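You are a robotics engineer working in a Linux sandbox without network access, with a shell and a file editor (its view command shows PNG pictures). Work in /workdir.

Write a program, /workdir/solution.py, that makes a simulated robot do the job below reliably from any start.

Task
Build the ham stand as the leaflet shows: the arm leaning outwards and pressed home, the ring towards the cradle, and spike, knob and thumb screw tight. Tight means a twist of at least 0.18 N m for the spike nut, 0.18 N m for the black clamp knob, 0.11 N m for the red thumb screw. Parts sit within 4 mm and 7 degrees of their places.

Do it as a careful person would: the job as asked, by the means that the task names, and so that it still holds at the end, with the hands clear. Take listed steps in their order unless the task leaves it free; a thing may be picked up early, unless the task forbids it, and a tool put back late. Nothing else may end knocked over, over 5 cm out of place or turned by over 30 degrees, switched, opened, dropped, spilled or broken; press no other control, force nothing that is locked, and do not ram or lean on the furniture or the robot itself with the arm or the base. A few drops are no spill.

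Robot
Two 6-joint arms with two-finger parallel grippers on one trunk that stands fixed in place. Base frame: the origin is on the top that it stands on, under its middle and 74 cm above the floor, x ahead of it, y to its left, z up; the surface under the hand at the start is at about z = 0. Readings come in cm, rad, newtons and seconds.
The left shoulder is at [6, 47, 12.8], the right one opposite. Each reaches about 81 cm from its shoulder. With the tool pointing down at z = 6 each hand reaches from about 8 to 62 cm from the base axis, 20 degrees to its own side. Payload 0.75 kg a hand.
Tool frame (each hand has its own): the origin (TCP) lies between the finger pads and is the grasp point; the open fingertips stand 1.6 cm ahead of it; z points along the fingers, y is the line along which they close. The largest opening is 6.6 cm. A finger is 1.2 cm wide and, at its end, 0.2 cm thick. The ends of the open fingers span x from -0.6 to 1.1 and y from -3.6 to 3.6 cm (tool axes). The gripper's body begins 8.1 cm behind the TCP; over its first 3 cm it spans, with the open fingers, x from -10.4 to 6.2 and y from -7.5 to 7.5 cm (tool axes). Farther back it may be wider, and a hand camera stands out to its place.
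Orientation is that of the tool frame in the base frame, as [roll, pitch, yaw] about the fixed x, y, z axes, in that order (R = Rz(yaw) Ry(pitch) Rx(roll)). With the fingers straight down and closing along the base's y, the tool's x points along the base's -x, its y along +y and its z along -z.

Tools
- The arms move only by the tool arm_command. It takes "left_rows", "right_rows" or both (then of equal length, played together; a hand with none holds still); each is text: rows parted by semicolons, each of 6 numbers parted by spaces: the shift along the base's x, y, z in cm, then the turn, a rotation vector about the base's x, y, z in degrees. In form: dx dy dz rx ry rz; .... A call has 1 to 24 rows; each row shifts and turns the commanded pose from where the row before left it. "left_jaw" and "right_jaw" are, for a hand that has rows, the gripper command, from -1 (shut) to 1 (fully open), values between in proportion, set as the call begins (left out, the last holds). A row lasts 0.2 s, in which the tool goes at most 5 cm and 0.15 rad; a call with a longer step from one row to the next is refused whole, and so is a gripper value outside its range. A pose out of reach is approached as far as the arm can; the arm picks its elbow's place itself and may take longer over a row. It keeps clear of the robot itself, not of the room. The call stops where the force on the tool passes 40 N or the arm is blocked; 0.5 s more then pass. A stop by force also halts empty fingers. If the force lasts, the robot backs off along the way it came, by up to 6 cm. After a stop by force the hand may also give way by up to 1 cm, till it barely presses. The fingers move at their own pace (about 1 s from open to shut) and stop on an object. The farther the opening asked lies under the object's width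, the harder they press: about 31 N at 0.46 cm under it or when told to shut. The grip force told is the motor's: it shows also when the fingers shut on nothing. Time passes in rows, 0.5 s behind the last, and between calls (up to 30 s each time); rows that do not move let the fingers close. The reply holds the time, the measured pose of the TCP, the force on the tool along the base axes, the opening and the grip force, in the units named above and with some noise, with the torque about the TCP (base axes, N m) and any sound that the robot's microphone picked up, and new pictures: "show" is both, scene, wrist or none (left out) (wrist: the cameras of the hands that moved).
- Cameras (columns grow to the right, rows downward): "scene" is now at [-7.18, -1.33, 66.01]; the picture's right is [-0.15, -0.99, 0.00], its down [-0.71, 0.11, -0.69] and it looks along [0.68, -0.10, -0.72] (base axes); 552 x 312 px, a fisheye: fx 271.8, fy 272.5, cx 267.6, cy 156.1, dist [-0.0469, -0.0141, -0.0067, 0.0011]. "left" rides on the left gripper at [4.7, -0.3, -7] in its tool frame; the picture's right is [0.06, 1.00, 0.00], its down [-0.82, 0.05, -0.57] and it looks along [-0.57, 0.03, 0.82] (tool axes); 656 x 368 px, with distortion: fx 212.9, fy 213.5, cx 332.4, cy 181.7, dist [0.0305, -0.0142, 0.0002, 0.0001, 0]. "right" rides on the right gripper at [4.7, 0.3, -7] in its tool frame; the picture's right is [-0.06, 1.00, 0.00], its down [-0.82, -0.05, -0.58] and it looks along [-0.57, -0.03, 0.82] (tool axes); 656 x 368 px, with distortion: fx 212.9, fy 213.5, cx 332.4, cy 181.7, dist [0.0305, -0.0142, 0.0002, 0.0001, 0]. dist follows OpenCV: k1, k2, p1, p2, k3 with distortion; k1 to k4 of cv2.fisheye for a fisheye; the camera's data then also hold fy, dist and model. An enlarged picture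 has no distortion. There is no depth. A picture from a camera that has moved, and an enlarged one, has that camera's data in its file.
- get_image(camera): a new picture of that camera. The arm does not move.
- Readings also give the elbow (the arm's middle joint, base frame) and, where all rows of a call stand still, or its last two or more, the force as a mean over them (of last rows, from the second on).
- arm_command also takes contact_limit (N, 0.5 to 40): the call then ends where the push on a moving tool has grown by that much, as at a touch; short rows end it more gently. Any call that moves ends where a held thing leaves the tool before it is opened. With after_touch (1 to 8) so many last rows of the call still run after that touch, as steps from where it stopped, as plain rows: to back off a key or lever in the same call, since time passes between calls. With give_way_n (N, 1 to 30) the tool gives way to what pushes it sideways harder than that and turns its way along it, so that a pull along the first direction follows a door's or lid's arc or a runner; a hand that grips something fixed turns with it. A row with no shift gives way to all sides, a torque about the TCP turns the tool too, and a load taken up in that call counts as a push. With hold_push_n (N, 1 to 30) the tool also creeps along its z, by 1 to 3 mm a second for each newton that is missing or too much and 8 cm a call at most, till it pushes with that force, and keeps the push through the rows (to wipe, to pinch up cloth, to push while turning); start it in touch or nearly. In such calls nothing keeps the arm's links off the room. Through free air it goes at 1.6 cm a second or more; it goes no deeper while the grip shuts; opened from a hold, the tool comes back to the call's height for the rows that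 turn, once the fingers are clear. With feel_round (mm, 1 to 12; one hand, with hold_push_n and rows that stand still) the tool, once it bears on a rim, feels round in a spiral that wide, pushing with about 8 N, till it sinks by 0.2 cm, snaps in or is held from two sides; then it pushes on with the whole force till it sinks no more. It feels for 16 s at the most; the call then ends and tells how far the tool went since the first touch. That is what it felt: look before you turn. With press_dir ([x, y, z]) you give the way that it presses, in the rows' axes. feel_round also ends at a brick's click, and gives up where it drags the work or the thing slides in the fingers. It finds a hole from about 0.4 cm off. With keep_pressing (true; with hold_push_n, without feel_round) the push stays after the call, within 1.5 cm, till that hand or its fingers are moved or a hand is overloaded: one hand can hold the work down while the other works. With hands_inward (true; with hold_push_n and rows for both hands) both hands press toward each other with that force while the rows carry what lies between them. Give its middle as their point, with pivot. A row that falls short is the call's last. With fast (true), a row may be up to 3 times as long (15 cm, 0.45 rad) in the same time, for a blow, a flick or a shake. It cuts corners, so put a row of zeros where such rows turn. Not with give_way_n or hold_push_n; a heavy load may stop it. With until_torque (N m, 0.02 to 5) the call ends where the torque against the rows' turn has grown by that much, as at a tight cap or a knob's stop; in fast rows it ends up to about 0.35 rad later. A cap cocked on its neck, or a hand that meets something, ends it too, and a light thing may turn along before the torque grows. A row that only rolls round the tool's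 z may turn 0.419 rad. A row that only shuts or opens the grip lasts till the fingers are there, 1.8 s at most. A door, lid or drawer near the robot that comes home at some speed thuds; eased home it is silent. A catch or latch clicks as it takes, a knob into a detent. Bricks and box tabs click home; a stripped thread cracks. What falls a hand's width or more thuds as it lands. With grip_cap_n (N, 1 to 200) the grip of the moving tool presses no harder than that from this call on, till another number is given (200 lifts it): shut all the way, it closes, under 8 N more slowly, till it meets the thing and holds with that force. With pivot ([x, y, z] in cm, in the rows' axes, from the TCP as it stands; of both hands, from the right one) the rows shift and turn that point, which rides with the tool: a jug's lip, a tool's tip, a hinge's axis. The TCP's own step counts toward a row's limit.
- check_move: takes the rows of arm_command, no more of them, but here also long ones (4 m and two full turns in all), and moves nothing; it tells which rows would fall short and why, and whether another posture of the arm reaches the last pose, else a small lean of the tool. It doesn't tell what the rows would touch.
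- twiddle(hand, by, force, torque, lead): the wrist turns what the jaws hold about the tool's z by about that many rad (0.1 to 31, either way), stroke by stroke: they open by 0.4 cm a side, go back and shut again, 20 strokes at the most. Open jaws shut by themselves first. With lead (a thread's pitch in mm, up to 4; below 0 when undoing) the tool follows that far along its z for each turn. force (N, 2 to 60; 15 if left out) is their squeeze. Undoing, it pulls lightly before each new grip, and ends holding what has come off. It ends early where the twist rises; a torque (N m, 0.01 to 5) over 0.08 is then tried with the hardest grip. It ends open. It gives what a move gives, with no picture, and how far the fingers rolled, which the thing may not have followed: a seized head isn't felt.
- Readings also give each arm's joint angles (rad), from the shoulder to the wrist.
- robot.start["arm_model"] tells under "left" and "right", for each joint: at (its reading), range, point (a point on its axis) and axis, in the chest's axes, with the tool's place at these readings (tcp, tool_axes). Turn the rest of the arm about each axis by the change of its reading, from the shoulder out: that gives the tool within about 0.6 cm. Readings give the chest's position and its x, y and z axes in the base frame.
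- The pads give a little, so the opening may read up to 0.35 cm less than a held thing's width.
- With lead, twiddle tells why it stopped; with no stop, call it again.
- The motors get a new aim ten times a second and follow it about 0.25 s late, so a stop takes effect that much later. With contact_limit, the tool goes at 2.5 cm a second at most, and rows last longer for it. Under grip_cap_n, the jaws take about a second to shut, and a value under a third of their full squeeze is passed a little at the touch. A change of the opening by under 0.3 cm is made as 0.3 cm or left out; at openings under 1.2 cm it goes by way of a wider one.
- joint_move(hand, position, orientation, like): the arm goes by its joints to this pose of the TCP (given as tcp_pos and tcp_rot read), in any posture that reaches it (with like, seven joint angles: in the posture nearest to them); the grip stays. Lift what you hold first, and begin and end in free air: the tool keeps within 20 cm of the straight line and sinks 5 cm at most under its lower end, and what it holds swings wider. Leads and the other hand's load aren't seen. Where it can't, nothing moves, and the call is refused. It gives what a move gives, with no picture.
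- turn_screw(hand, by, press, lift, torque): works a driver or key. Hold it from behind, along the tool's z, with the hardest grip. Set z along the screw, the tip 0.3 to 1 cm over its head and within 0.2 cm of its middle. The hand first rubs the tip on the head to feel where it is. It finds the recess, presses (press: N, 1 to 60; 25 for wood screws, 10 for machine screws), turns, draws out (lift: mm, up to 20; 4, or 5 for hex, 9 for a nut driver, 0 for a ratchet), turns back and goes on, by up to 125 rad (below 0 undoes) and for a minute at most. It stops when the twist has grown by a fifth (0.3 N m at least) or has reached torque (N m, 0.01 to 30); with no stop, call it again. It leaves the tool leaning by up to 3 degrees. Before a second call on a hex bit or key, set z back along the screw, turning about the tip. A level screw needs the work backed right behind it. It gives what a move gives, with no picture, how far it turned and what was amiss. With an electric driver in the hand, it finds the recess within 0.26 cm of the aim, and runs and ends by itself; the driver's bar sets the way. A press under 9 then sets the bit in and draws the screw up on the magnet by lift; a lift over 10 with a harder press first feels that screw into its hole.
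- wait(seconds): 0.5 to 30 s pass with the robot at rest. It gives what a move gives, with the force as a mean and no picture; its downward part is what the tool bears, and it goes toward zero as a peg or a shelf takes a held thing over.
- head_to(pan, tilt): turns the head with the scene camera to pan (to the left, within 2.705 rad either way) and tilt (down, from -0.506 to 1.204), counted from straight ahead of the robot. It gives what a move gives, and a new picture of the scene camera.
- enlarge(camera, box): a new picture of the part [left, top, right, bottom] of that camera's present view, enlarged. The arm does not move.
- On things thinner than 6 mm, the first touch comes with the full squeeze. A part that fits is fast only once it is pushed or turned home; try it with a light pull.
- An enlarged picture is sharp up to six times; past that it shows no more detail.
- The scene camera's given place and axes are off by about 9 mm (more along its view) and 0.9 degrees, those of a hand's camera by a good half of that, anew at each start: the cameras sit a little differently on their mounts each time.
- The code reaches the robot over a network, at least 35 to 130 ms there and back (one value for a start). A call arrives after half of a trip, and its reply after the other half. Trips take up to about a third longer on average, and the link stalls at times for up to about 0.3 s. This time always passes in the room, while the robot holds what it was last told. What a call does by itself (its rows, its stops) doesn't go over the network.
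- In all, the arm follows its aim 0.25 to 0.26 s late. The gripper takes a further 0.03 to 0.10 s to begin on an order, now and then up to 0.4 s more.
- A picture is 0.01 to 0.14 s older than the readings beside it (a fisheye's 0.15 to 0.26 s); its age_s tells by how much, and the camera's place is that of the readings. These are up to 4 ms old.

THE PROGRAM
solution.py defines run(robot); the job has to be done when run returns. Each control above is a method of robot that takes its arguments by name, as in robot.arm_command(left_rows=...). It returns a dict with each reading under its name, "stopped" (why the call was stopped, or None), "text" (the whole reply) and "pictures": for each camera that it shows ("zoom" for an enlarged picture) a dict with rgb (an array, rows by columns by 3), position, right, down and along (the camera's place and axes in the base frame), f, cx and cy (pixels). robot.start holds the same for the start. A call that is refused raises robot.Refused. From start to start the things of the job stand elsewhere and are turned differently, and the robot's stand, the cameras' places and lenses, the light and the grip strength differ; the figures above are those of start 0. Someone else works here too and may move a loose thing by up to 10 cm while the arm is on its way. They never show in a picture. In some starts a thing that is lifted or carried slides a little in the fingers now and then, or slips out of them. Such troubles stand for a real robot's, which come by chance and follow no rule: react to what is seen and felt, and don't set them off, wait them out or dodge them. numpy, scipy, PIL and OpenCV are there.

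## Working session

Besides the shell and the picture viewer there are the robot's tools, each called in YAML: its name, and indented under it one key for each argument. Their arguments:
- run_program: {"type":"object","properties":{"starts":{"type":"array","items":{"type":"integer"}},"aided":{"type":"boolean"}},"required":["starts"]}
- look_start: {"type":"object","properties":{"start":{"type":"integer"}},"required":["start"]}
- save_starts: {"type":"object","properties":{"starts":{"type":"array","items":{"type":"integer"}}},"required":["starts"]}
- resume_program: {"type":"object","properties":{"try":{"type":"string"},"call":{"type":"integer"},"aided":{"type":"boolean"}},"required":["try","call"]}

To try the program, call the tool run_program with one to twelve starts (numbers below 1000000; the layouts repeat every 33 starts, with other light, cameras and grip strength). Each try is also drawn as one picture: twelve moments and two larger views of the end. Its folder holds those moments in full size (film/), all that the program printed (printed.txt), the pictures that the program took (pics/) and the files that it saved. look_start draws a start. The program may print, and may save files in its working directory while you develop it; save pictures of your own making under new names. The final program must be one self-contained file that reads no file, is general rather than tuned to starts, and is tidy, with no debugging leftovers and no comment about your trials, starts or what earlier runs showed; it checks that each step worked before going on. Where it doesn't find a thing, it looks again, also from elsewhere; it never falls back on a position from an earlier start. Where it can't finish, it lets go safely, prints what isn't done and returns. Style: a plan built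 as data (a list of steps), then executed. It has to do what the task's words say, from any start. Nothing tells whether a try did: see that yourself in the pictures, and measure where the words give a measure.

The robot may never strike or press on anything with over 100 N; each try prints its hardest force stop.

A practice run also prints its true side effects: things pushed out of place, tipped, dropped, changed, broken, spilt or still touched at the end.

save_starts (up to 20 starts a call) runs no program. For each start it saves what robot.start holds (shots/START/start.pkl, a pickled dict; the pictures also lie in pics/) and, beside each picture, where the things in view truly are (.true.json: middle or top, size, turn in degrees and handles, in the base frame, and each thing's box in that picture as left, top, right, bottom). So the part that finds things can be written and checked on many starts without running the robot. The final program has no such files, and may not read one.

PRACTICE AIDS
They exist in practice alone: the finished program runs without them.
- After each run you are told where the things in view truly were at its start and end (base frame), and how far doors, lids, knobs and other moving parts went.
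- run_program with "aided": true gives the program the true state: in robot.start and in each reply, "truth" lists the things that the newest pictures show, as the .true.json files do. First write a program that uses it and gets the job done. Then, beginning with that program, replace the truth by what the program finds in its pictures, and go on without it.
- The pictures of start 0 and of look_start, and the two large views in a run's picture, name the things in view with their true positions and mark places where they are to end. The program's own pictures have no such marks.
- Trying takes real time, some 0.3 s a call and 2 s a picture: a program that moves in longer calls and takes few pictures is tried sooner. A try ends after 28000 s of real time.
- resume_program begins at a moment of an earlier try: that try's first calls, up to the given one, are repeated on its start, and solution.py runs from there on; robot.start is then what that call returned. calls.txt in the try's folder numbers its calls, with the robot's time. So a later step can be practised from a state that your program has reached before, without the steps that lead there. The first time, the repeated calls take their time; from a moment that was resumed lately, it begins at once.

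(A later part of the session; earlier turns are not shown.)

```bash
cd /workdir; cat src/45_kinematics.py src/50_parts.py
```

```text
# ---------------------------------------------------------------- kinematics
# Joints: pan, shoulder, elbow, forearm roll, wrist bend, tool roll. At zero the arm points straight up.

SIDES = {'left': 1, 'right': -1}
JOINT_AXES = (Z, Y, Y, Z, Y, Z)
UPPER_ARM, FOREARM, WRIST = 30.585, 30.0, 20.0
LINKS = (0.0, 0.0, UPPER_ARM, FOREARM, 0.0, WRIST)
LOWEST = np.array([-2.2, -1.45, 0.33, -1.9, 0.3, -2.95])
HIGHEST = np.array([2.2, 1.36, 2.8, 1.9, 2.13, 2.95])
LENS = shift(4.7, 0, -7)


def shoulder(side):
    return np.array([6.0, 47.0 * SIDES[side], 12.8])


def spins(axis, angles):
    """Poses turned about one axis by each of the angles."""
    angles = np.asarray(angles, float)[..., None, None]
    skew = np.pad(np.cross(np.eye(3), axis), (0, 1))
    return np.eye(4) + np.sin(angles) * skew + (1 - np.cos(angles)) * (skew @ skew)


def frames(side, joints):
    """The frame behind each joint; the last is the tool's. Joints may be stacked."""
    result = [pose(shoulder(side))]
    for index, (link, axis) in enumerate(zip(LINKS, JOINT_AXES)):
        result.append(result[-1] @ shift(z=link) @ spins(axis, joints[..., index]))
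    return result[1:]


def joints_for(side, tools):
    """The joints that give a tool pose, elbow up. Poses may be stacked."""
    wrist = tools[..., :3, 3] - WRIST * tools[..., :3, 2] - shoulder(side)
    pan = np.arctan2(wrist[..., 1], wrist[..., 0])
    cosine = (np.sum(wrist ** 2, axis=-1) - UPPER_ARM ** 2 - FOREARM ** 2) / (2 * UPPER_ARM * FOREARM)
    elbow = np.arccos(np.clip(cosine, -1, 1))
    lift = (np.arctan2(np.hypot(wrist[..., 0], wrist[..., 1]), wrist[..., 2])
            - np.arctan2(FOREARM * np.sin(elbow), UPPER_ARM + FOREARM * np.cos(elbow)))
    rest = spins(Y, -lift - elbow) @ spins(Z, -pan) @ tools
    return np.stack([pan, lift, elbow, np.arctan2(rest[..., 1, 2], rest[..., 0, 2]),
                     np.arccos(np.clip(rest[..., 2, 2], -1, 1)),
                     np.arctan2(rest[..., 2, 1], -rest[..., 2, 0])], axis=-1)


def leeway(joints):
    """How far the joints are from the nearest end of their range; below zero they are beyond it."""
    return np.minimum(joints - LOWEST, HIGHEST - joints).min(axis=-1)


def arm_chain(side, joints):
    """The chain from the table to the true tool, with the errors of foot, joints and wrist."""
    chain = [pose(shoulder(side)), side + ' foot']
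    for index, (link, axis) in enumerate(zip(LINKS, JOINT_AXES)):
        chain += [side + ' play'] * (index == 5)
        chain += [shift(z=link) @ spins(axis, joints[..., index]), f'{side} {index}']
    return chain


# The hand in its tool frame. A finger's sections: z, far x, near x, inner y, outer y (from the pad).
WIDEST, TIP, PAD_X = 6.6, 1.6, 0.32
FINGER = ((-8.1, -2.6, 1.4, 0.9, 4.2), (-4.0, -2.25, 2.3, 0.55, 3.3), (TIP, -0.18, 0.83, 0.0, 0.18))
PALM = loft([oblong(9, 8, -24), oblong(16.8, 15, -15, -2.0), oblong(16.8, 15, -11, -2.0), oblong(10.6, 15, -8.1, 0.9)])
CAMERA = block(3.0, 4.4, -8.1, -7.6, 4.9)
FINGER_LINES = np.array([
    [(0.83, 0.0, 1.57), (-0.18, 0.0, 1.57)], [(0.83, 0.0, 1.57), (0.83, 0.18, 1.57)],
    [(-0.18, 0.0, 1.57), (-2.5, 0.647, -4.83)], [(0.83, 0.0, 1.57), (1.708, 0.57, -3.23)],
    [(0.83, 0.176, 1.57), (1.486, 1.961, -2.03)], [(2.243, 1.1, -4.13), (2.307, 2.0, -4.13)]])


def finger_edges(opening):
    lines = FINGER_LINES + Y * opening / 2
    return wire(np.r_[lines, lines * [1, -1, 1]])


def finger(sign):
    return loft([oblong(near - far, outer - inner, z, (near + far) / 2, sign * (outer + inner) / 2)
                 for z, far, near, inner, outer in FINGER])


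FINGERS = {sign: finger(sign) for sign in (1, -1)}
FINGER_CLOUDS = {sign: shape.cloud(0.7) for sign, shape in FINGERS.items()}
PALM_CLOUD = (PALM + CAMERA).cloud(1.8)


def hand_cloud(opening):
    return np.vstack([PALM_CLOUD] + [cloud + Y * sign * opening / 2 for sign, cloud in FINGER_CLOUDS.items()])


def hand_corners(opening):
    return np.unique(np.vstack([PALM.points, CAMERA.points]
                               + [shape.points + Y * sign * opening / 2 for sign, shape in FINGERS.items()]), axis=0)


# ---------------------------------------------------------------- the kit

@dataclass
class Grasp:
    tool: np.ndarray    # in the part's frame
    width: float
    cost: float
    square: bool        # the tool's z lies on the part's axis

    @property
    def opening(self):
        return min(WIDEST, self.width + 1.5)


def pinches(point, across, width, tilts, bites, cost=0.0, down=-Z):
    """Grasps that close along across on a point, which lies a bite behind the fingertips.

    They come along down, turned about the closing line by each tilt (in degrees)."""
    across, result = unit(np.array(across, float)), []
    for sign, tilt, bite in product((1, -1), tilts, bites):
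        along = rot(across * tilt * DEG) @ down
        axes = np.c_[np.cross(sign * across, along), sign * across, along]
        square = bool(along @ Z < -0.999 and np.hypot(*point[:2]) < 0.01)
        tool = pose(point + axes @ [0 if square else -PAD_X, 0, bite - TIP], axes)
        result.append(Grasp(tool, width, cost + 2 * (max(bites) - bite), square))
    return result


@dataclass
class Kind:
    shape: Shape
    boxes: list
    colour: str
    rests: tuple = (Z,)     # the part's directions that may point up when it lies on the table
    turns: int = 1          # in how many turns about its z it looks the same
    grasps: list = field(default_factory=list)

    def __post_init__(self):
        self.cloud = self.shape.cloud(0.7)
        self.round = self.turns > 4

    def rest(self, up, position=(0, 0), yaw=0.0):
        """Its pose on the table, with its middle over the position."""
        axes = rot(Z * yaw) @ (rot(X * np.pi) if up @ Z < -0.999 else swing(up, Z))
        middle = axes @ self.shape.centre
        return pose(np.r_[position - middle[:2], -(self.shape.points @ axes[2]).min()], axes)

    def settled(self, place, up):
        """Its pose on the table that is nearest to the given one."""
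        level = swing(place[:3, :3] @ up, Z) @ place[:3, :3] @ self.rest(up)[:3, :3].T
        return self.rest(up, apply(place, self.shape.centre)[:2], heading(level[:, 0]))


def leaning(degrees):
    """The direction that points up when a part has rolled this far about its x."""
    return rot(-X * degrees * DEG) @ Z


def stud(neck, bottom, shoulder, top):
    return (loft([oblong(neck, neck, bottom), oblong(neck, neck, shoulder - 0.12),
                  oblong(neck - 0.17, neck - 0.17, shoulder)])
            + lathe([(0.395, shoulder), (0.395, top - 0.29), (0.235, top)], 20))


def bored(radius, height, bore, chamfer):
    return lathe([(radius, 0), (radius, height), (bore + chamfer, height), (bore, height - chamfer), (bore, 0)],
                 closed=True)


def plate(length, width, thickness, hole, x=0.0):
    return loft([oblong(length, width, 0, x), oblong(length, width, thickness, x),
                 oblong(hole, hole, thickness), oblong(hole, hole, 0)], closed=True)


def arm_side(y, inset):
    """The wooden arm's bowed outline at this y, drawn in by the rounding of its edges."""
    share = np.linspace(0, 1, 11)
    bow, z = 4 * share * (1 - share), inset + share * (ARM_TOP - 2 * inset)
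    back, front = -2.1 + 2.78 * share - 0.137 * bow, 2.08 + 2.2 * share - 0.905 * bow
    return np.r_[np.c_[back + inset, np.full(11, y), z], np.c_[front - inset, np.full(11, y), z][::-1]]


def wing_head(length, width, z, corner=0.14):
    return [(i * (length / 2 - a), j * (width / 2 - b), z)
            for i, j, order in ((1, 1, 1), (-1, 1, -1), (-1, -1, 1), (1, -1, -1))
            for a, b in [(0, corner), (corner, 0)][::order]]


STUD_X, SOCKET_X, PLATE_TOP, SHANK_TOP, STUD_TOP, SOCKET_TOP = -11.0, 13.5, 2.3, 5.46, 6.55, 4.55
ARM_X, ARM_EDGE, ARM_TOP, NECK_TOP, ARM_STUD_TOP, TENON = 2.48, 1.8, 12.2, 12.82, 14.88, 2.25
LEAD = 0.125 / (2 * np.pi)      # how far a thread advances for each rad
BOSS_X, BOSS_TOP, SCREW_SHAFT, HOLDER_TOP = -5.5, 8.58, 1.87, 2.4
DISH_RADIUS, DISH_TOP, DISH_FLOOR, SPACER_TOP, CRADLE_TOP, RING_TOP, WASHER_TOP = 5.45, 1.9, 0.4, 2.0, 0.8, 0.78, 0.87
WING = shift(0, 2.818, 0.783) @ turn(X * 0.841) @ shift(y=2.33)
WINGS = (WING, turn(Z * np.pi) @ WING)
BAND = shift(BOSS_X, 0, 4.1) @ turn(Y * np.pi / 2)
AROUND, SIDEWAYS, NEAR_TOP = range(-180, 180, 5), range(-140, 141, 5), range(-35, 36, 5)

KINDS = {
    'base': Kind(
        block(38, 15, 0.5, PLATE_TOP) + block(1, 1, 0, 0.5) + stud(1.0, PLATE_TOP, SHANK_TOP, STUD_TOP).moved(shift(STUD_X))
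        + loft([oblong(4.26, 3.66, PLATE_TOP), oblong(4.26, 3.66, SOCKET_TOP), oblong(3.48, 2.88, SOCKET_TOP),
                oblong(3.08, 2.48, SOCKET_TOP - 0.5), oblong(3.08, 2.48, PLATE_TOP)], closed=True).moved(shift(SOCKET_X)),
        [box(38, 15, 0, PLATE_TOP), drum(0.6, 0, STUD_TOP, STUD_X), box(4.3, 3.7, 0, SOCKET_TOP, SOCKET_X)], 'dark'),
    'holder': Kind(
        block(12, 7, 0, HOLDER_TOP) + loop(oblong(3.11, 2.51, HOLDER_TOP, -2.5)) + loop(oblong(0.92, 0.92, HOLDER_TOP, 4.2)),
        [box(12, 7, 0, HOLDER_TOP)], 'dark'),
    'dish': Kind(
        lathe([(DISH_RADIUS, 0), (DISH_RADIUS, DISH_TOP), (5.14, DISH_TOP), (5.14, 0.8), (5.04, 0.6), (4.84, 0.47),
               (4.54, DISH_FLOOR), (0.775, DISH_FLOOR), (0.775, 0)], 48, True),
        [drum(DISH_RADIUS, 0, DISH_FLOOR)]
        + [box(0.45, 2.8, 0, DISH_TOP, 5.22, turn(Z * angle * DEG)) for angle in range(0, 360, 30)], 'steel', (Z, -Z), 24,
        pinches((5.3, 0, 1.5), X, 0.3, NEAR_TOP, (0.7, 0.45))),
    'spacer': Kind(
        bored(2.1, SPACER_TOP, 0.785, 0.09), [drum(2.1, 0, SPACER_TOP)], 'dark', (Z, Y), 24,
        pinches((0, 0, 1.2), X, 4.2, SIDEWAYS, (0.8, 0.5))),
    'cradle': Kind(
        sum((block(5, 4.66, -0.41, 0).moved(wing) for wing in WINGS), plate(5, 5.63, CRADLE_TOP, 1.074)),
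        [box(5, 5.7, 0, CRADLE_TOP)] + [box(5, 4.7, -0.41, 0, frame=wing) for wing in WINGS], 'steel', (Z, X, -Z), 2,
        pinches((0, 0, 0.5), X, 5.0, NEAR_TOP, (0.35, 0.15))),
    'nut': Kind(
        lathe([(0.54, 0), (1.3, 0), (1.3, 1.5), (0.91, 1.5), (0.12, 4.04), (0.001, 4.04), (0.001, 1), (0.41, 1),
               (0.41, 0.13)], 24, True),
        [drum(1.3, 0, 1.5), drum(0.6, 0, 4.0)], 'steel', (Z, Y), 24,
        pinches((0, 0, 0.9), X, 2.5, SIDEWAYS, (0.65, 0.4))),
    'arm': Kind(
        loft([oblong(2.6, 2.0, -TENON), oblong(3.0, 2.4, 0.2 - TENON), oblong(3.0, 2.4, 0)])
        + loft([arm_side(y, inset) for y, inset in ((-1.7, 0.25), (-1.61, 0.09), (-1.45, 0), (1.45, 0), (1.61, 0.09),
                                                    (1.7, 0.25))])
        + stud(1.19, ARM_TOP, NECK_TOP, ARM_STUD_TOP).moved(shift(ARM_X)),
        [box(3, 2.4, -TENON, 0), box(4.3, 3.4, 0, 4, 0.05), box(3.6, 3.4, 4, 8.2, 0.6), box(4.5, 3.4, 8.2, ARM_TOP, 2.05),
         drum(0.6, ARM_TOP, ARM_STUD_TOP, ARM_X)], 'wood', (Y, -Y, unit(X - 0.2 * Z)), 1,
        pinches((0.83, 0, 6.8), (1, 0, -0.225), 3.0, SIDEWAYS, (1.2,), down=unit(-Z - 0.225 * X))
        + pinches((2.2, 0, 11.0), Y, 3.4, NEAR_TOP, (1.0,))),
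    'ring': Kind(
        plate(8.7, 3.21, RING_TOP, 1.265, -2.55)
        + lathe([(3.5, -0.905), (3.5, 0.905), (3.1, 0.905), (3.1, -0.905)], closed=True).moved(BAND)
        + lathe([(0.945, 7.4), (0.945, BOSS_TOP), (0.595, BOSS_TOP), (0.447, BOSS_TOP - 0.15), (0.447, 7.4)], 24,
                True).moved(shift(BOSS_X)),
        [box(8.7, 3.2, 0, RING_TOP, -2.55), drum(3.5, -0.91, 0.91, frame=BAND), drum(0.95, 7, BOSS_TOP, BOSS_X)],
        'steel', (Z, X), 1,
        pinches((BOSS_X, 0, 7.8), X, 1.85, NEAR_TOP, (1.2,), 6.0)
        + [grasp for grasp in pinches((-1.7, 0, 0.4), Y, 3.2, range(-30, 1, 5), (0.3,)) if grasp.tool[0, 0] > 0]),
    'washer': Kind(
        bored(1.35, WASHER_TOP, 0.465, 0.085), [drum(1.35, 0, WASHER_TOP)], 'brass', (Z, Y), 24,
        pinches((0, 0, 0.5), X, 2.7, SIDEWAYS, (0.35, 0.15))),
    'knob': Kind(
        lathe([(1.31, 0), (1.56, 0.82), (1.7, 1.3), (1.7, 2.18), (1.58, 2.41), (1.13, 2.77)]),
        [drum(1.7, 0, 2.75)], 'dark', (Z, Y, -Z), 24,
        pinches((0, 0, 1.75), X, 3.4, AROUND, (0.8,))),
    'screw': Kind(
        loft([wing_head(3.26, 0.85, 2.55), wing_head(3.4, 0.99, 2.69), wing_head(3.4, 0.99, 3.92),
              wing_head(3.26, 0.85, 4.06)])
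        + lathe([(0.853, SCREW_SHAFT), (0.853, 2.55)], 24) + lathe([(0.23, 0), (0.39, 0.23), (0.39, SCREW_SHAFT)], 16),
        [box(3.4, 1.0, 2.5, 4.0), drum(0.85, SCREW_SHAFT, 2.6), drum(0.4, 0, 2)], 'red', (leaning(103), -Z), 2,
        pinches((0, 0, 3.3), X, 3.4, AROUND, (0.55, 0.3, 0.1))),
}


@dataclass
class Seat:
    """Where a part goes on its carrier. It meets the carrier at the first of its gates, and narrows at the others."""
    carrier: str
    place: np.ndarray
    gates: tuple
    torque: float = 0.0


def on_stud(z, gates=(STUD_TOP, SHANK_TOP), torque=0.0):
    return Seat('base', shift(STUD_X, 0, z), tuple(gate - z for gate in gates), torque)


def on_arm(z, gates=(ARM_STUD_TOP,), torque=0.0):
    return Seat('arm', shift(ARM_X, 0, z), tuple(gate - z for gate in gates), torque)


SEATS = {
    'dish': on_stud(PLATE_TOP),
    'spacer': on_stud(PLATE_TOP + DISH_FLOOR),
    'cradle': on_stud(PLATE_TOP + DISH_FLOOR + SPACER_TOP),
    'nut': on_stud(PLATE_TOP + DISH_FLOOR + SPACER_TOP + CRADLE_TOP, (STUD_TOP,), 0.18),
    'arm': Seat('base', shift(SOCKET_X, 0, SOCKET_TOP), (TENON,)),
    'ring': on_arm(ARM_TOP, (ARM_STUD_TOP, NECK_TOP)),
    'washer': on_arm(ARM_TOP + RING_TOP),
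    'knob': on_arm(ARM_TOP + RING_TOP + WASHER_TOP, torque=0.18),
    'screw': Seat('ring', shift(BOSS_X, 0, BOSS_TOP - SCREW_SHAFT), (SCREW_SHAFT,), 0.11),
}
HOLDER_SEATS = {
    'screw': [Seat('holder', shift(4.2, 0, HOLDER_TOP - SCREW_SHAFT) @ turn(Z * yaw * DEG), (SCREW_SHAFT,))
              for yaw in range(0, 180, 15)],
    'arm': [Seat('holder', shift(-2.5, 0, HOLDER_TOP) @ turn(Z * yaw), (TENON,)) for yaw in (0, np.pi)],
}
PRESSES = pinches((1.75, 0, ARM_TOP), Y, 0.3, range(-40, 41, 5), (0,))      # the fingertips astride the arm's stud
```

```bash
cd /workdir; cat src/55_world.py src/60_hand.py src/65_eyes.py
```

```text
# ---------------------------------------------------------------- the world

class Trouble(Exception):
    """A step has not gone as it should."""


def rod(a, b, radius):
    return drum(radius, -radius / 2, np.linalg.norm(b - a) + radius / 2, frame=pose(a, swing(Z, b - a)))


ROBOT_BOXES = ([drum(5.5, 0, 6.5), drum(4, 0, 11), rod(10 * Z, np.array([-9, 0, 62]), 2.8)]
               + [drum(radius, 0, top, frame=pose(shoulder(side) * [1, 1, 0]))
                  for side in SIDES for radius, top in ((10.3, 3.5), (7.5, 16))])
TABLE = box(400, 400, -10, 0)
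PLAY = spread(0.07, 0.2 * DEG)


class World:
    """Where the hands and the things are believed to be, and how much room there is between them."""

    def __init__(self):
        self.belief = Belief()
        self.joints, self.openings = {}, {}
        self.carrier = {}           # for each thing: the hand or thing that it rides on, or None for the table
        self.seats = {}             # for each thing that sits on another: the seat
        self.furniture = []
        self.belief.put('scene', np.eye(4), spread((0.9, 0.9, 1.5), 0.9 * DEG))
        for side in SIDES:
            self.belief.put(side + ' foot', np.eye(4), spread(0.5, 0.5 * DEG))
            self.belief.put(side + ' play', np.eye(4), PLAY)
            self.belief.put(side + ' lens', np.eye(4), spread(0.7, 0.6 * DEG))
            for index, (axis, error) in enumerate(zip(JOINT_AXES, (0.8, 0.5, 0.5, 2.0, 2.0, 2.0))):
                self.belief.put(f'{side} {index}', np.eye(4), spread(0.04, (0.1 + error * axis) * DEG))

    def chain(self, name):
        if name is None:
            return []
        if name in SIDES:
            return arm_chain(name, self.joints[name])
        return self.chain(self.carrier[name]) + [name]

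    def place(self, name):
        return self.belief.locate(self.chain(name))

    def held_by(self, side):
        return next((name for name, carrier in self.carrier.items() if carrier == side), None)

    def lay(self, name, place, sideways, yaw, tilt=0.3 * DEG):
        """Notes that a thing lies on the table."""
        self.carrier[name] = None
        self.belief.put(name, place, spread((sideways, sideways, 0.03 + tilt), (tilt, tilt, yaw), inv(place)))

    def root(self, name):
        """The thing on the table, or the hand, that a thing rides on in the end."""
        return name if name in SIDES or self.carrier[name] is None else self.root(self.carrier[name])

    def take(self, name, side, planned):
        """Notes that a hand has shut on a thing, which centres and squares it between the fingers."""
        twist = gap(inv(self.place(side)) @ self.place(name) @ inv(planned), np.eye(4)) * [1, 0, 1, 0, 1, 0]
        self.carrier[name] = side
        self.belief.put(name, nudge(np.eye(4), twist) @ planned, 0.0)
        self.may_slip(name, (0.15, 0.08, 0.15), (3, 4, 3))

    def may_slip(self, name, shifts=(0.1, 0.02, 0.1), degrees=(0.7, 2, 0.7)):
        """Allows for a held thing to have moved between the fingertips."""
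        in_hand = self.belief.poses[name]
        lever = np.block([[np.eye(3), np.cross(np.eye(3), in_hand[:3, 3] - Z).T], [np.zeros((3, 3)), np.eye(3)]])
        lever = np.kron(np.eye(2), in_hand[:3, :3].T) @ lever
        self.belief.loosen(name, lever @ spread(shifts, np.array(degrees) * DEG) @ lever.T)

    def seat(self, name, seat, spin=np.eye(4), doubt=spread(0.06, 1.5 * DEG)):
        self.carrier[name], self.seats[name] = seat.carrier, seat
        self.belief.put(name, seat.place @ spin, doubt)

    def seat_place(self, seat):
        return self.place(seat.carrier) @ seat.place

    def off_seat(self, name):
        """The twist by which a part is off its seat, in the seat's frame."""
        return gap(inv(self.seats[name].place) @ self.belief.poses[name], np.eye(4))

    def may_sag(self):
        """Until the knob holds it down, the ring's weight tips it over the arm's edge, and it lifts the washer."""
        tipping = np.r_[ARM_EDGE * Z, -Y] * 12 * DEG
        self.seat('ring', SEATS['ring'], shift(-ARM_EDGE) @ turn(-Y * 16 * DEG) @ shift(ARM_EDGE),
                  spread(0.1, 1.5 * DEG) + np.outer(tipping, tipping))
        if 'washer' in self.seats:
            self.seat('washer', SEATS['washer'], shift(z=0.5), spread((0.06, 0.06, 0.6), 8 * DEG))

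    def arm_boxes(self, side):
        links = frames(side, self.joints[side])
        tool, points = links[5], [link[:3, 3] for link in links]
        return [rod(points[1], points[2], 5.0), rod(points[2], points[3], 3.5), rod(points[3], apply(tool, -11 * Z), 4.5),
                box(16.8, 15, -15, -8, -2, tool), box(4.8, self.openings[side] + 7, -8, TIP, frame=tool)]

    def obstacles(self, side=None, ignore=()):
        boxes = ROBOT_BOXES + self.furniture
        for name, carrier in self.carrier.items():
            if name not in ignore and (side is None or carrier != side):
                place = self.place(name)
                boxes.extend((place @ frame, half, radius) for frame, half, radius in KINDS[name].boxes)
        return boxes + [part for other in SIDES if side not in (None, other) for part in self.arm_boxes(other)]

    def shapes(self, without):
        """All that can hide a thing from a camera."""
        result = [KINDS[name].shape.moved(self.place(name)) for name in self.carrier if name != without]
        for side in SIDES:
            tool, points = self.place(side), [link[:3, 3] for link in frames(side, self.joints[side])]
            result += [shape.moved(tool @ shift(y=sign * self.openings[side] / 2)) for sign, shape in FINGERS.items()]
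            result.append(PALM.moved(tool @ shift(z=-1)))
            for a, b in zip([points[0] * [1, 1, 0]] + points[1:3], points[1:4]):
                result.append(lathe([(4, 0), (4, np.linalg.norm(b - a))], 6).moved(pose(a, swing(Z, b - a))))
        return result


class Space:
    """The free room of one arm, with a given opening and load, among obstacles that stand still."""

    def __init__(self, side, boxes, opening, load=np.zeros((0, 3))):
        self.side, self.boxes = side, boxes
        self.points = np.r_[hand_cloud(opening), load]
        self.margins = np.r_[np.full(len(PALM_CLOUD), 0.5), np.full(len(self.points) - len(PALM_CLOUD), 0.1)]
        self.margins[len(self.points) - len(load):] = -0.1

    def room(self, joints):
        """How far the arm is from coming too near anything (3 cm at most)."""
        links = frames(self.side, joints)
        upper, elbow, wrist = (links[index][:3, 3] for index in (1, 2, 3))
        bones = np.r_[np.linspace(upper, elbow, 11)[6:], np.linspace(elbow, wrist, 11)]
        points = apply(links[5], self.points)
        middle = apply(links[5], -8 * Z)
        gaps = distances(self.boxes, np.r_[[middle], bones])
        near = gaps[:, 0] <= max(np.linalg.norm(points - middle, axis=1).max() + 3.5, gaps[:, 0].min())
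        hand = distances([part for part, chosen in zip(self.boxes, near) if chosen], points)
        return min(3.0, gaps[:, 1:].min() - 5.0, (hand - self.margins).min())

    def passable(self, corners, margin):
        """Whether the arm keeps the margin along straight joint moves; near its ends less will do."""
        path = subdivide(self.side, corners, 1.5, 0.1)
        moves = np.r_[0, np.cumsum(np.abs(np.diff(path, axis=0)) @ [40, 40, 40, 20, 20, 8])]
        wanted = np.minimum(margin, np.minimum(min(self.room(path[0]), margin) + 0.1 * moves,
                                               min(self.room(path[-1]), margin) + 0.1 * (moves[-1] - moves))) - 0.15
        order = np.argsort(np.arange(len(path)) % 5, kind='stable')
        return all(self.room(path[index]) >= wanted[index] for index in order)

    def raised(self, joints, height):
        """The joints with the hand's lowest point at this height, drawn in as far as the reach demands."""
        tool = frames(self.side, joints)[5]
        rise = max(0.0, height - apply(tool, self.points)[:, 2].min())
        inwards = unit((shoulder(self.side) - apply(tool, -WRIST * Z)) * [1, 1, 0])
        for pull in (0, 2, 4, 7, 11, 16, 22, -4, -8):
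            candidate = joints_for(self.side, pose(rise * Z + pull * inwards) @ tool)
            if leeway(candidate) > min(0.0, leeway(joints)) and abs(candidate[5] - joints[5]) < 2:
                return candidate
        return joints

    def route(self, start, goal, margin=1.5):
        """The corners of a free way from start to goal, as low as it can be."""
        ways = [[]] + [[self.raised(start, height), self.raised(goal, height)] for height in (4, 7, 10, 14, 19, 25, 31)]
        random = np.random.default_rng(0)
        for _ in range(120):
            first, last = ways[random.integers(1, 8)]
            between = (first + last) / 2 + random.normal(0, [0.25, 0.35, 0.35, 0.2, 0.2, 0.5])
            ways.append([first, np.clip(between, LOWEST, HIGHEST), last])
        for share, choice in ((1.0, ways[:40]), (0.5, ways)):
            for way in choice:
                if self.passable([start, *way, goal], share * margin):
                    return [*way, goal]
        raise Trouble(f'the {self.side} hand has no free way')


def subdivide(side, corners, step, angle):
    """Joints along straight joint moves, so close that the tool goes a step or turns an angle at most."""
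    path = [corners[0]]
    for start, end in zip(corners, corners[1:]):
        tools = frames(side, np.linspace(start, end, 13))[5]
        shifts = np.linalg.norm(np.diff(tools[:, :3, 3], axis=0), axis=1)
        turns = np.linalg.norm(np.diff(tools[:, :3, :3], axis=0), axis=(1, 2)) / np.sqrt(2)
        count = int(12 * max(shifts.max() / step, turns.max() / angle) + 0.999)
        path.extend(np.linspace(start, end, count + 1)[1:])


# ---------------------------------------------------------------- moving a hand

LEVERS = np.array([40, 40, 35, 20, 20, 5])      # about how far each joint is from what it moves


def dead_band(side, joints):
    """How far friction lets each joint trail its aim. At the shoulder that grows with the reach."""
    reach = np.linalg.norm((frames(side, joints)[5] @ [0, 0, -12, 1])[..., :2] - shoulder(side)[:2], axis=-1)
    return ([1.7, 0, 8.3, 4.0, 4.0, 2.0] + np.multiply.outer(0.285 * reach, np.eye(6)[1])) / 1000


class Hand:
    """Moves one arm. Joint values are as the robot reads them; tool poses are the true ones."""

    def __init__(self, robot, world, side):
        self.robot, self.world, self.side = robot, world, side
        self.read(robot.start)
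        self.aim = self.joints      # what the motors are told
        self.goal = self.joints     # where that is meant to bring them

    def read(self, reply):
        self.reply = reply
        self.told = pose(reply[self.side + '_tcp_pos'],
                         Rotation.from_euler('xyz', reply[self.side + '_tcp_rot']).as_matrix())
        joints = joints_for(self.side, self.told)
        way = np.abs(joints - self.world.joints.get(self.side, joints)) @ LEVERS
        self.world.belief.fade(self.side + ' play', np.exp(-way / 150), PLAY)
        self.world.joints[self.side] = self.joints = joints
        self.world.openings[self.side] = self.opening = reply[self.side + '_opening']

    @property
    def tool(self):
        return self.world.place(self.side)

    def twist(self):
        """The torque with which the hand turns a thing clockwise."""
        return -self.told[:3, 2] @ self.reply[self.side + '_ft_torque']

    def joints_to(self, tools):
        """The readings at which the true tool has these poses."""
        ideal = joints = joints_for(self.side, tools)
        for _ in range(4):
            reached = joints_for(self.side, self.world.belief.locate(arm_chain(self.side, joints)))
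            joints = joints + wrap(ideal - reached)
            joints[..., 2] = np.maximum(joints[..., 2], 0.12)
        return joints

    def send(self, rows, opening=None, **options):
        """One call with these twists as its rows. Returns why the robot stopped, if it did."""
        if opening is not None:
            options[self.side + '_jaw'] = float(np.clip(2 * opening / WIDEST - 1, -1, 1))
        options[self.side + '_rows'] = '; '.join(
            ' '.join(f'{value:.4f}' for value in row / np.repeat([1, DEG], 3)) for row in rows)
        self.read(self.robot.arm_command(**options))
        return self.reply['stopped']

    def command(self, aims, **options):
        """Moves the motors' aim through these joint values."""
        aims = subdivide(self.side, [self.aim, *aims], 4.6, 0.145)
        for first in range(0, len(aims) - 1, 24):
            tools = frames(self.side, aims[first:first + 25])[5]
            if self.send([gap(b, a) for a, b in zip(tools, tools[1:])], **options):
                self.aim = self.goal = self.joints
                return self.reply['stopped']
        self.aim = aims[-1]
        return None

    def drive(self, path, **options):
        """Goes along joint values with each joint's aim one dead band ahead of it."""
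        rates = np.diff(path, axis=0, prepend=[self.goal])
        self.before, self.heading = self.joints, np.clip(rates * LEVERS / 0.01, -1, 1)
        self.goal = path[-1]
        return self.command(path + dead_band(self.side, path) * self.heading, **options)

    def tally(self):
        """After a free move: works out from the readings where the aim has got to."""
        way, band = np.sign(self.heading[-1]), dead_band(self.side, self.joints)
        self.aim = np.where((self.joints - self.before) * way > 0.001, self.joints + band * way,
                            np.clip(self.aim, self.joints - band, self.joints + band))
        self.goal = self.joints

    def follow(self, corners, step=3.0, **options):
        """Goes through free air, in stretches after each of which the drift is taken out."""
        path = subdivide(self.side, [self.goal, *corners], step, 0.11)[1:]
        for stretch in np.split(path, [cut for cut in range(len(path) - 3, 1, -16)][::-1]):
            stopped = self.drive(stretch, **options) if len(stretch) else None
            if stopped:
                raise Trouble(f'the {self.side} hand was stopped: {stopped}')
            self.tally()

    def line(self, tool, step):
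        """The joints along a straight line to a tool pose."""
        start = self.world.belief.locate(arm_chain(self.side, self.goal))
        twist = gap(tool, start)
        count = int(max(np.linalg.norm(twist[:3]) / step, np.linalg.norm(twist[3:]) / 0.1)) + 1
        path = self.joints_to(np.array([nudge(start, twist * share) for share in np.linspace(0, 1, count + 1)[1:]]))
        if np.abs(np.diff(path, axis=0, prepend=[self.goal])).max() > 0.7:
            raise Trouble(f'the {self.side} hand cannot follow a straight line here')
        return path

    def slide(self, tool, **options):
        self.follow(self.line(tool, 1.5), **options)

    def push(self, tool, step=0.5, **options):
        """Aims at a tool pose that it may be kept from reaching."""
        return self.drive(self.line(tool, step), **options)

    def settle(self, tool, point=None, within=0.08, tries=5):
        """Corrects until a point that rides with the tool is where it would be at this tool pose."""
        point = tool[:3, 3] if point is None else point
        for _ in range(tries):
            miss = apply(self.tool @ inv(tool), point) - point
            if np.all(np.abs(miss) < within) and np.linalg.norm(gap(tool, self.tool)[3:]) < 1.0 * DEG:
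                break
            self.slide(tool)

    def relax(self):
        """Takes the push off the motors."""
        self.command([self.joints])
        self.aim = self.goal = self.joints

    def jaw(self, opening, **options):
        self.send([np.zeros(6)], opening, **options)

    def space(self, ignore=(), opening=None):
        held = self.world.held_by(self.side)
        load = apply(self.world.belief.poses[held], KINDS[held].cloud) if held else np.zeros((0, 3))
        return Space(self.side, [TABLE] + self.world.obstacles(self.side, ignore), opening or self.opening, load)

    def travel(self, tool, opening=None, margin=1.5):
        """Goes to a tool pose by a free way."""
        start, goal = joints_for(self.side, self.tool), joints_for(self.side, tool)
        corners = self.space(opening=max(self.opening, opening or 0)).route(start, goal, margin)
        self.follow(self.joints_to(frames(self.side, np.array(corners))[5]), opening=opening)


# ---------------------------------------------------------------- looking

class Eyes:
    """Takes pictures and works what they show into the world."""

    def __init__(self, robot, world, hands):
        self.robot, self.world, self.hands = robot, world, hands
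        self.wide = {camera: self.view(camera, picture) for camera, picture in robot.start['pictures'].items()}

    def view(self, camera, picture):
        view = View(picture)
        view.source = camera
        if camera == 'scene':
            middle = self.wide['scene'].told if 'scene' in getattr(self, 'wide', {}) else view.told
            view.mount = [middle, 'scene', inv(middle) @ view.told]
        else:
            view.mount = [LENS, camera + ' lens', inv(self.hands[camera].told @ LENS) @ view.told]
        return self.aimed(view)

    def chain(self, view):
        return self.world.chain(None if view.source == 'scene' else view.source) + view.mount

    def aimed(self, view):
        view.camera = self.world.belief.locate(self.chain(view))
        return view

    def turn_head(self, pan, tilt):
        picture = self.robot.head_to(pan=pan, tilt=tilt)['pictures']['scene']
        del self.wide['scene']
        self.wide['scene'] = self.view('scene', picture)

    def shoot(self, camera, points=None, border=1.0):
        """A picture: the whole view, or the part round these points enlarged."""
        wide = self.aimed(self.wide[camera])
        if points is not None:
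            pixels = wide.project(points)
            spare = border * wide.focal[0] / np.linalg.norm(points - wide.eye, axis=1)[:, None]
            corner = np.array([wide.width, wide.height])
            low = np.clip((pixels - spare).min(axis=0), 0, corner - 60)
            high = np.clip((pixels + spare).max(axis=0), low + 60, corner)
            if np.all(high - low < 0.9 * corner) or camera == 'scene':
                reply = self.robot.enlarge(camera=camera, box=[int(value) for value in (*low, *high)])
                return self.view(camera, reply['pictures']['zoom'])
        return self.view(camera, self.robot.get_image(camera=camera)['pictures'][camera])

    def match(self, view, shape, chain, blockers, spin=False):
        """The best fit of a shape near where its chain puts it, and what the filter needs to take it in."""
        self.aimed(view)
        prior, slopes, covariance = self.world.belief.relative(chain, self.chain(view))
        middle = apply(prior, shape.centre)
        distance = np.linalg.norm(middle - view.eye)
        sight = pose(rotation=swing(Z, middle - view.eye))
        covariance = covariance + spread((0.012, 0.012, 0.003 * distance), 0.03 / shape.radius, sight)
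        across = np.linalg.eigvalsh(sight[:3, :2].T @ covariance[:3, :3] @ sight[:3, :2])[-1] ** 0.5
        twist = np.linalg.eigvalsh(covariance[3:, 3:])[-1] ** 0.5
        blur = np.hypot(across, twist * shape.radius / 2) / distance * view.focal[0]
        if len(view.outline(shape, prior, blockers, count=120)[0]) < 12:
            return None
        starts = [(prior, 2.5)] + [(prior, min(8, 1.5 * blur))] * int(blur > 2.5)
        if blur > 4:
            random = np.random.default_rng(0)
            guesses = [prior] + [nudge(prior, random.multivariate_normal(np.zeros(6), covariance))
                                 for _ in range(int(min(24, blur)))]
            starts += [(start, 6) for start in seek(shape, guesses, view, 3 * across, blockers)]
        results = []
        for start, reach in starts:
            place, after, support = fit(shape, prior, covariance, [view], start, blockers, reach)
            change = gap(place, prior)
            surprise = np.sqrt(change @ np.linalg.solve(covariance, change))
            results.append(Match(support - 0.004 * surprise ** 2, support, surprise, (slopes, covariance, change, after)))
        return max(results, key=lambda result: result.score)

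    def observe(self, view, name, least=0.5):
        """Corrects the belief by a thing's outline. True if it is there, None if it is out of sight."""
        found = self.match(view, KINDS[name].shape, self.world.chain(name), self.world.shapes(without=name))
        if found is None:
            return None
        if found.support < least or found.surprise > 6:
            return False
        self.world.belief.absorb(*found.update)
        return True

    def observe_fingers(self, view):
        found = self.match(view, finger_edges(self.world.openings[view.source]), self.world.chain(view.source), ())
        if found is None or found.support < 0.55:
            return False
        self.world.belief.absorb(*found.update)
        return True


@dataclass
class Match:
    score: float
    support: float
    surprise: float
    update: tuple
```

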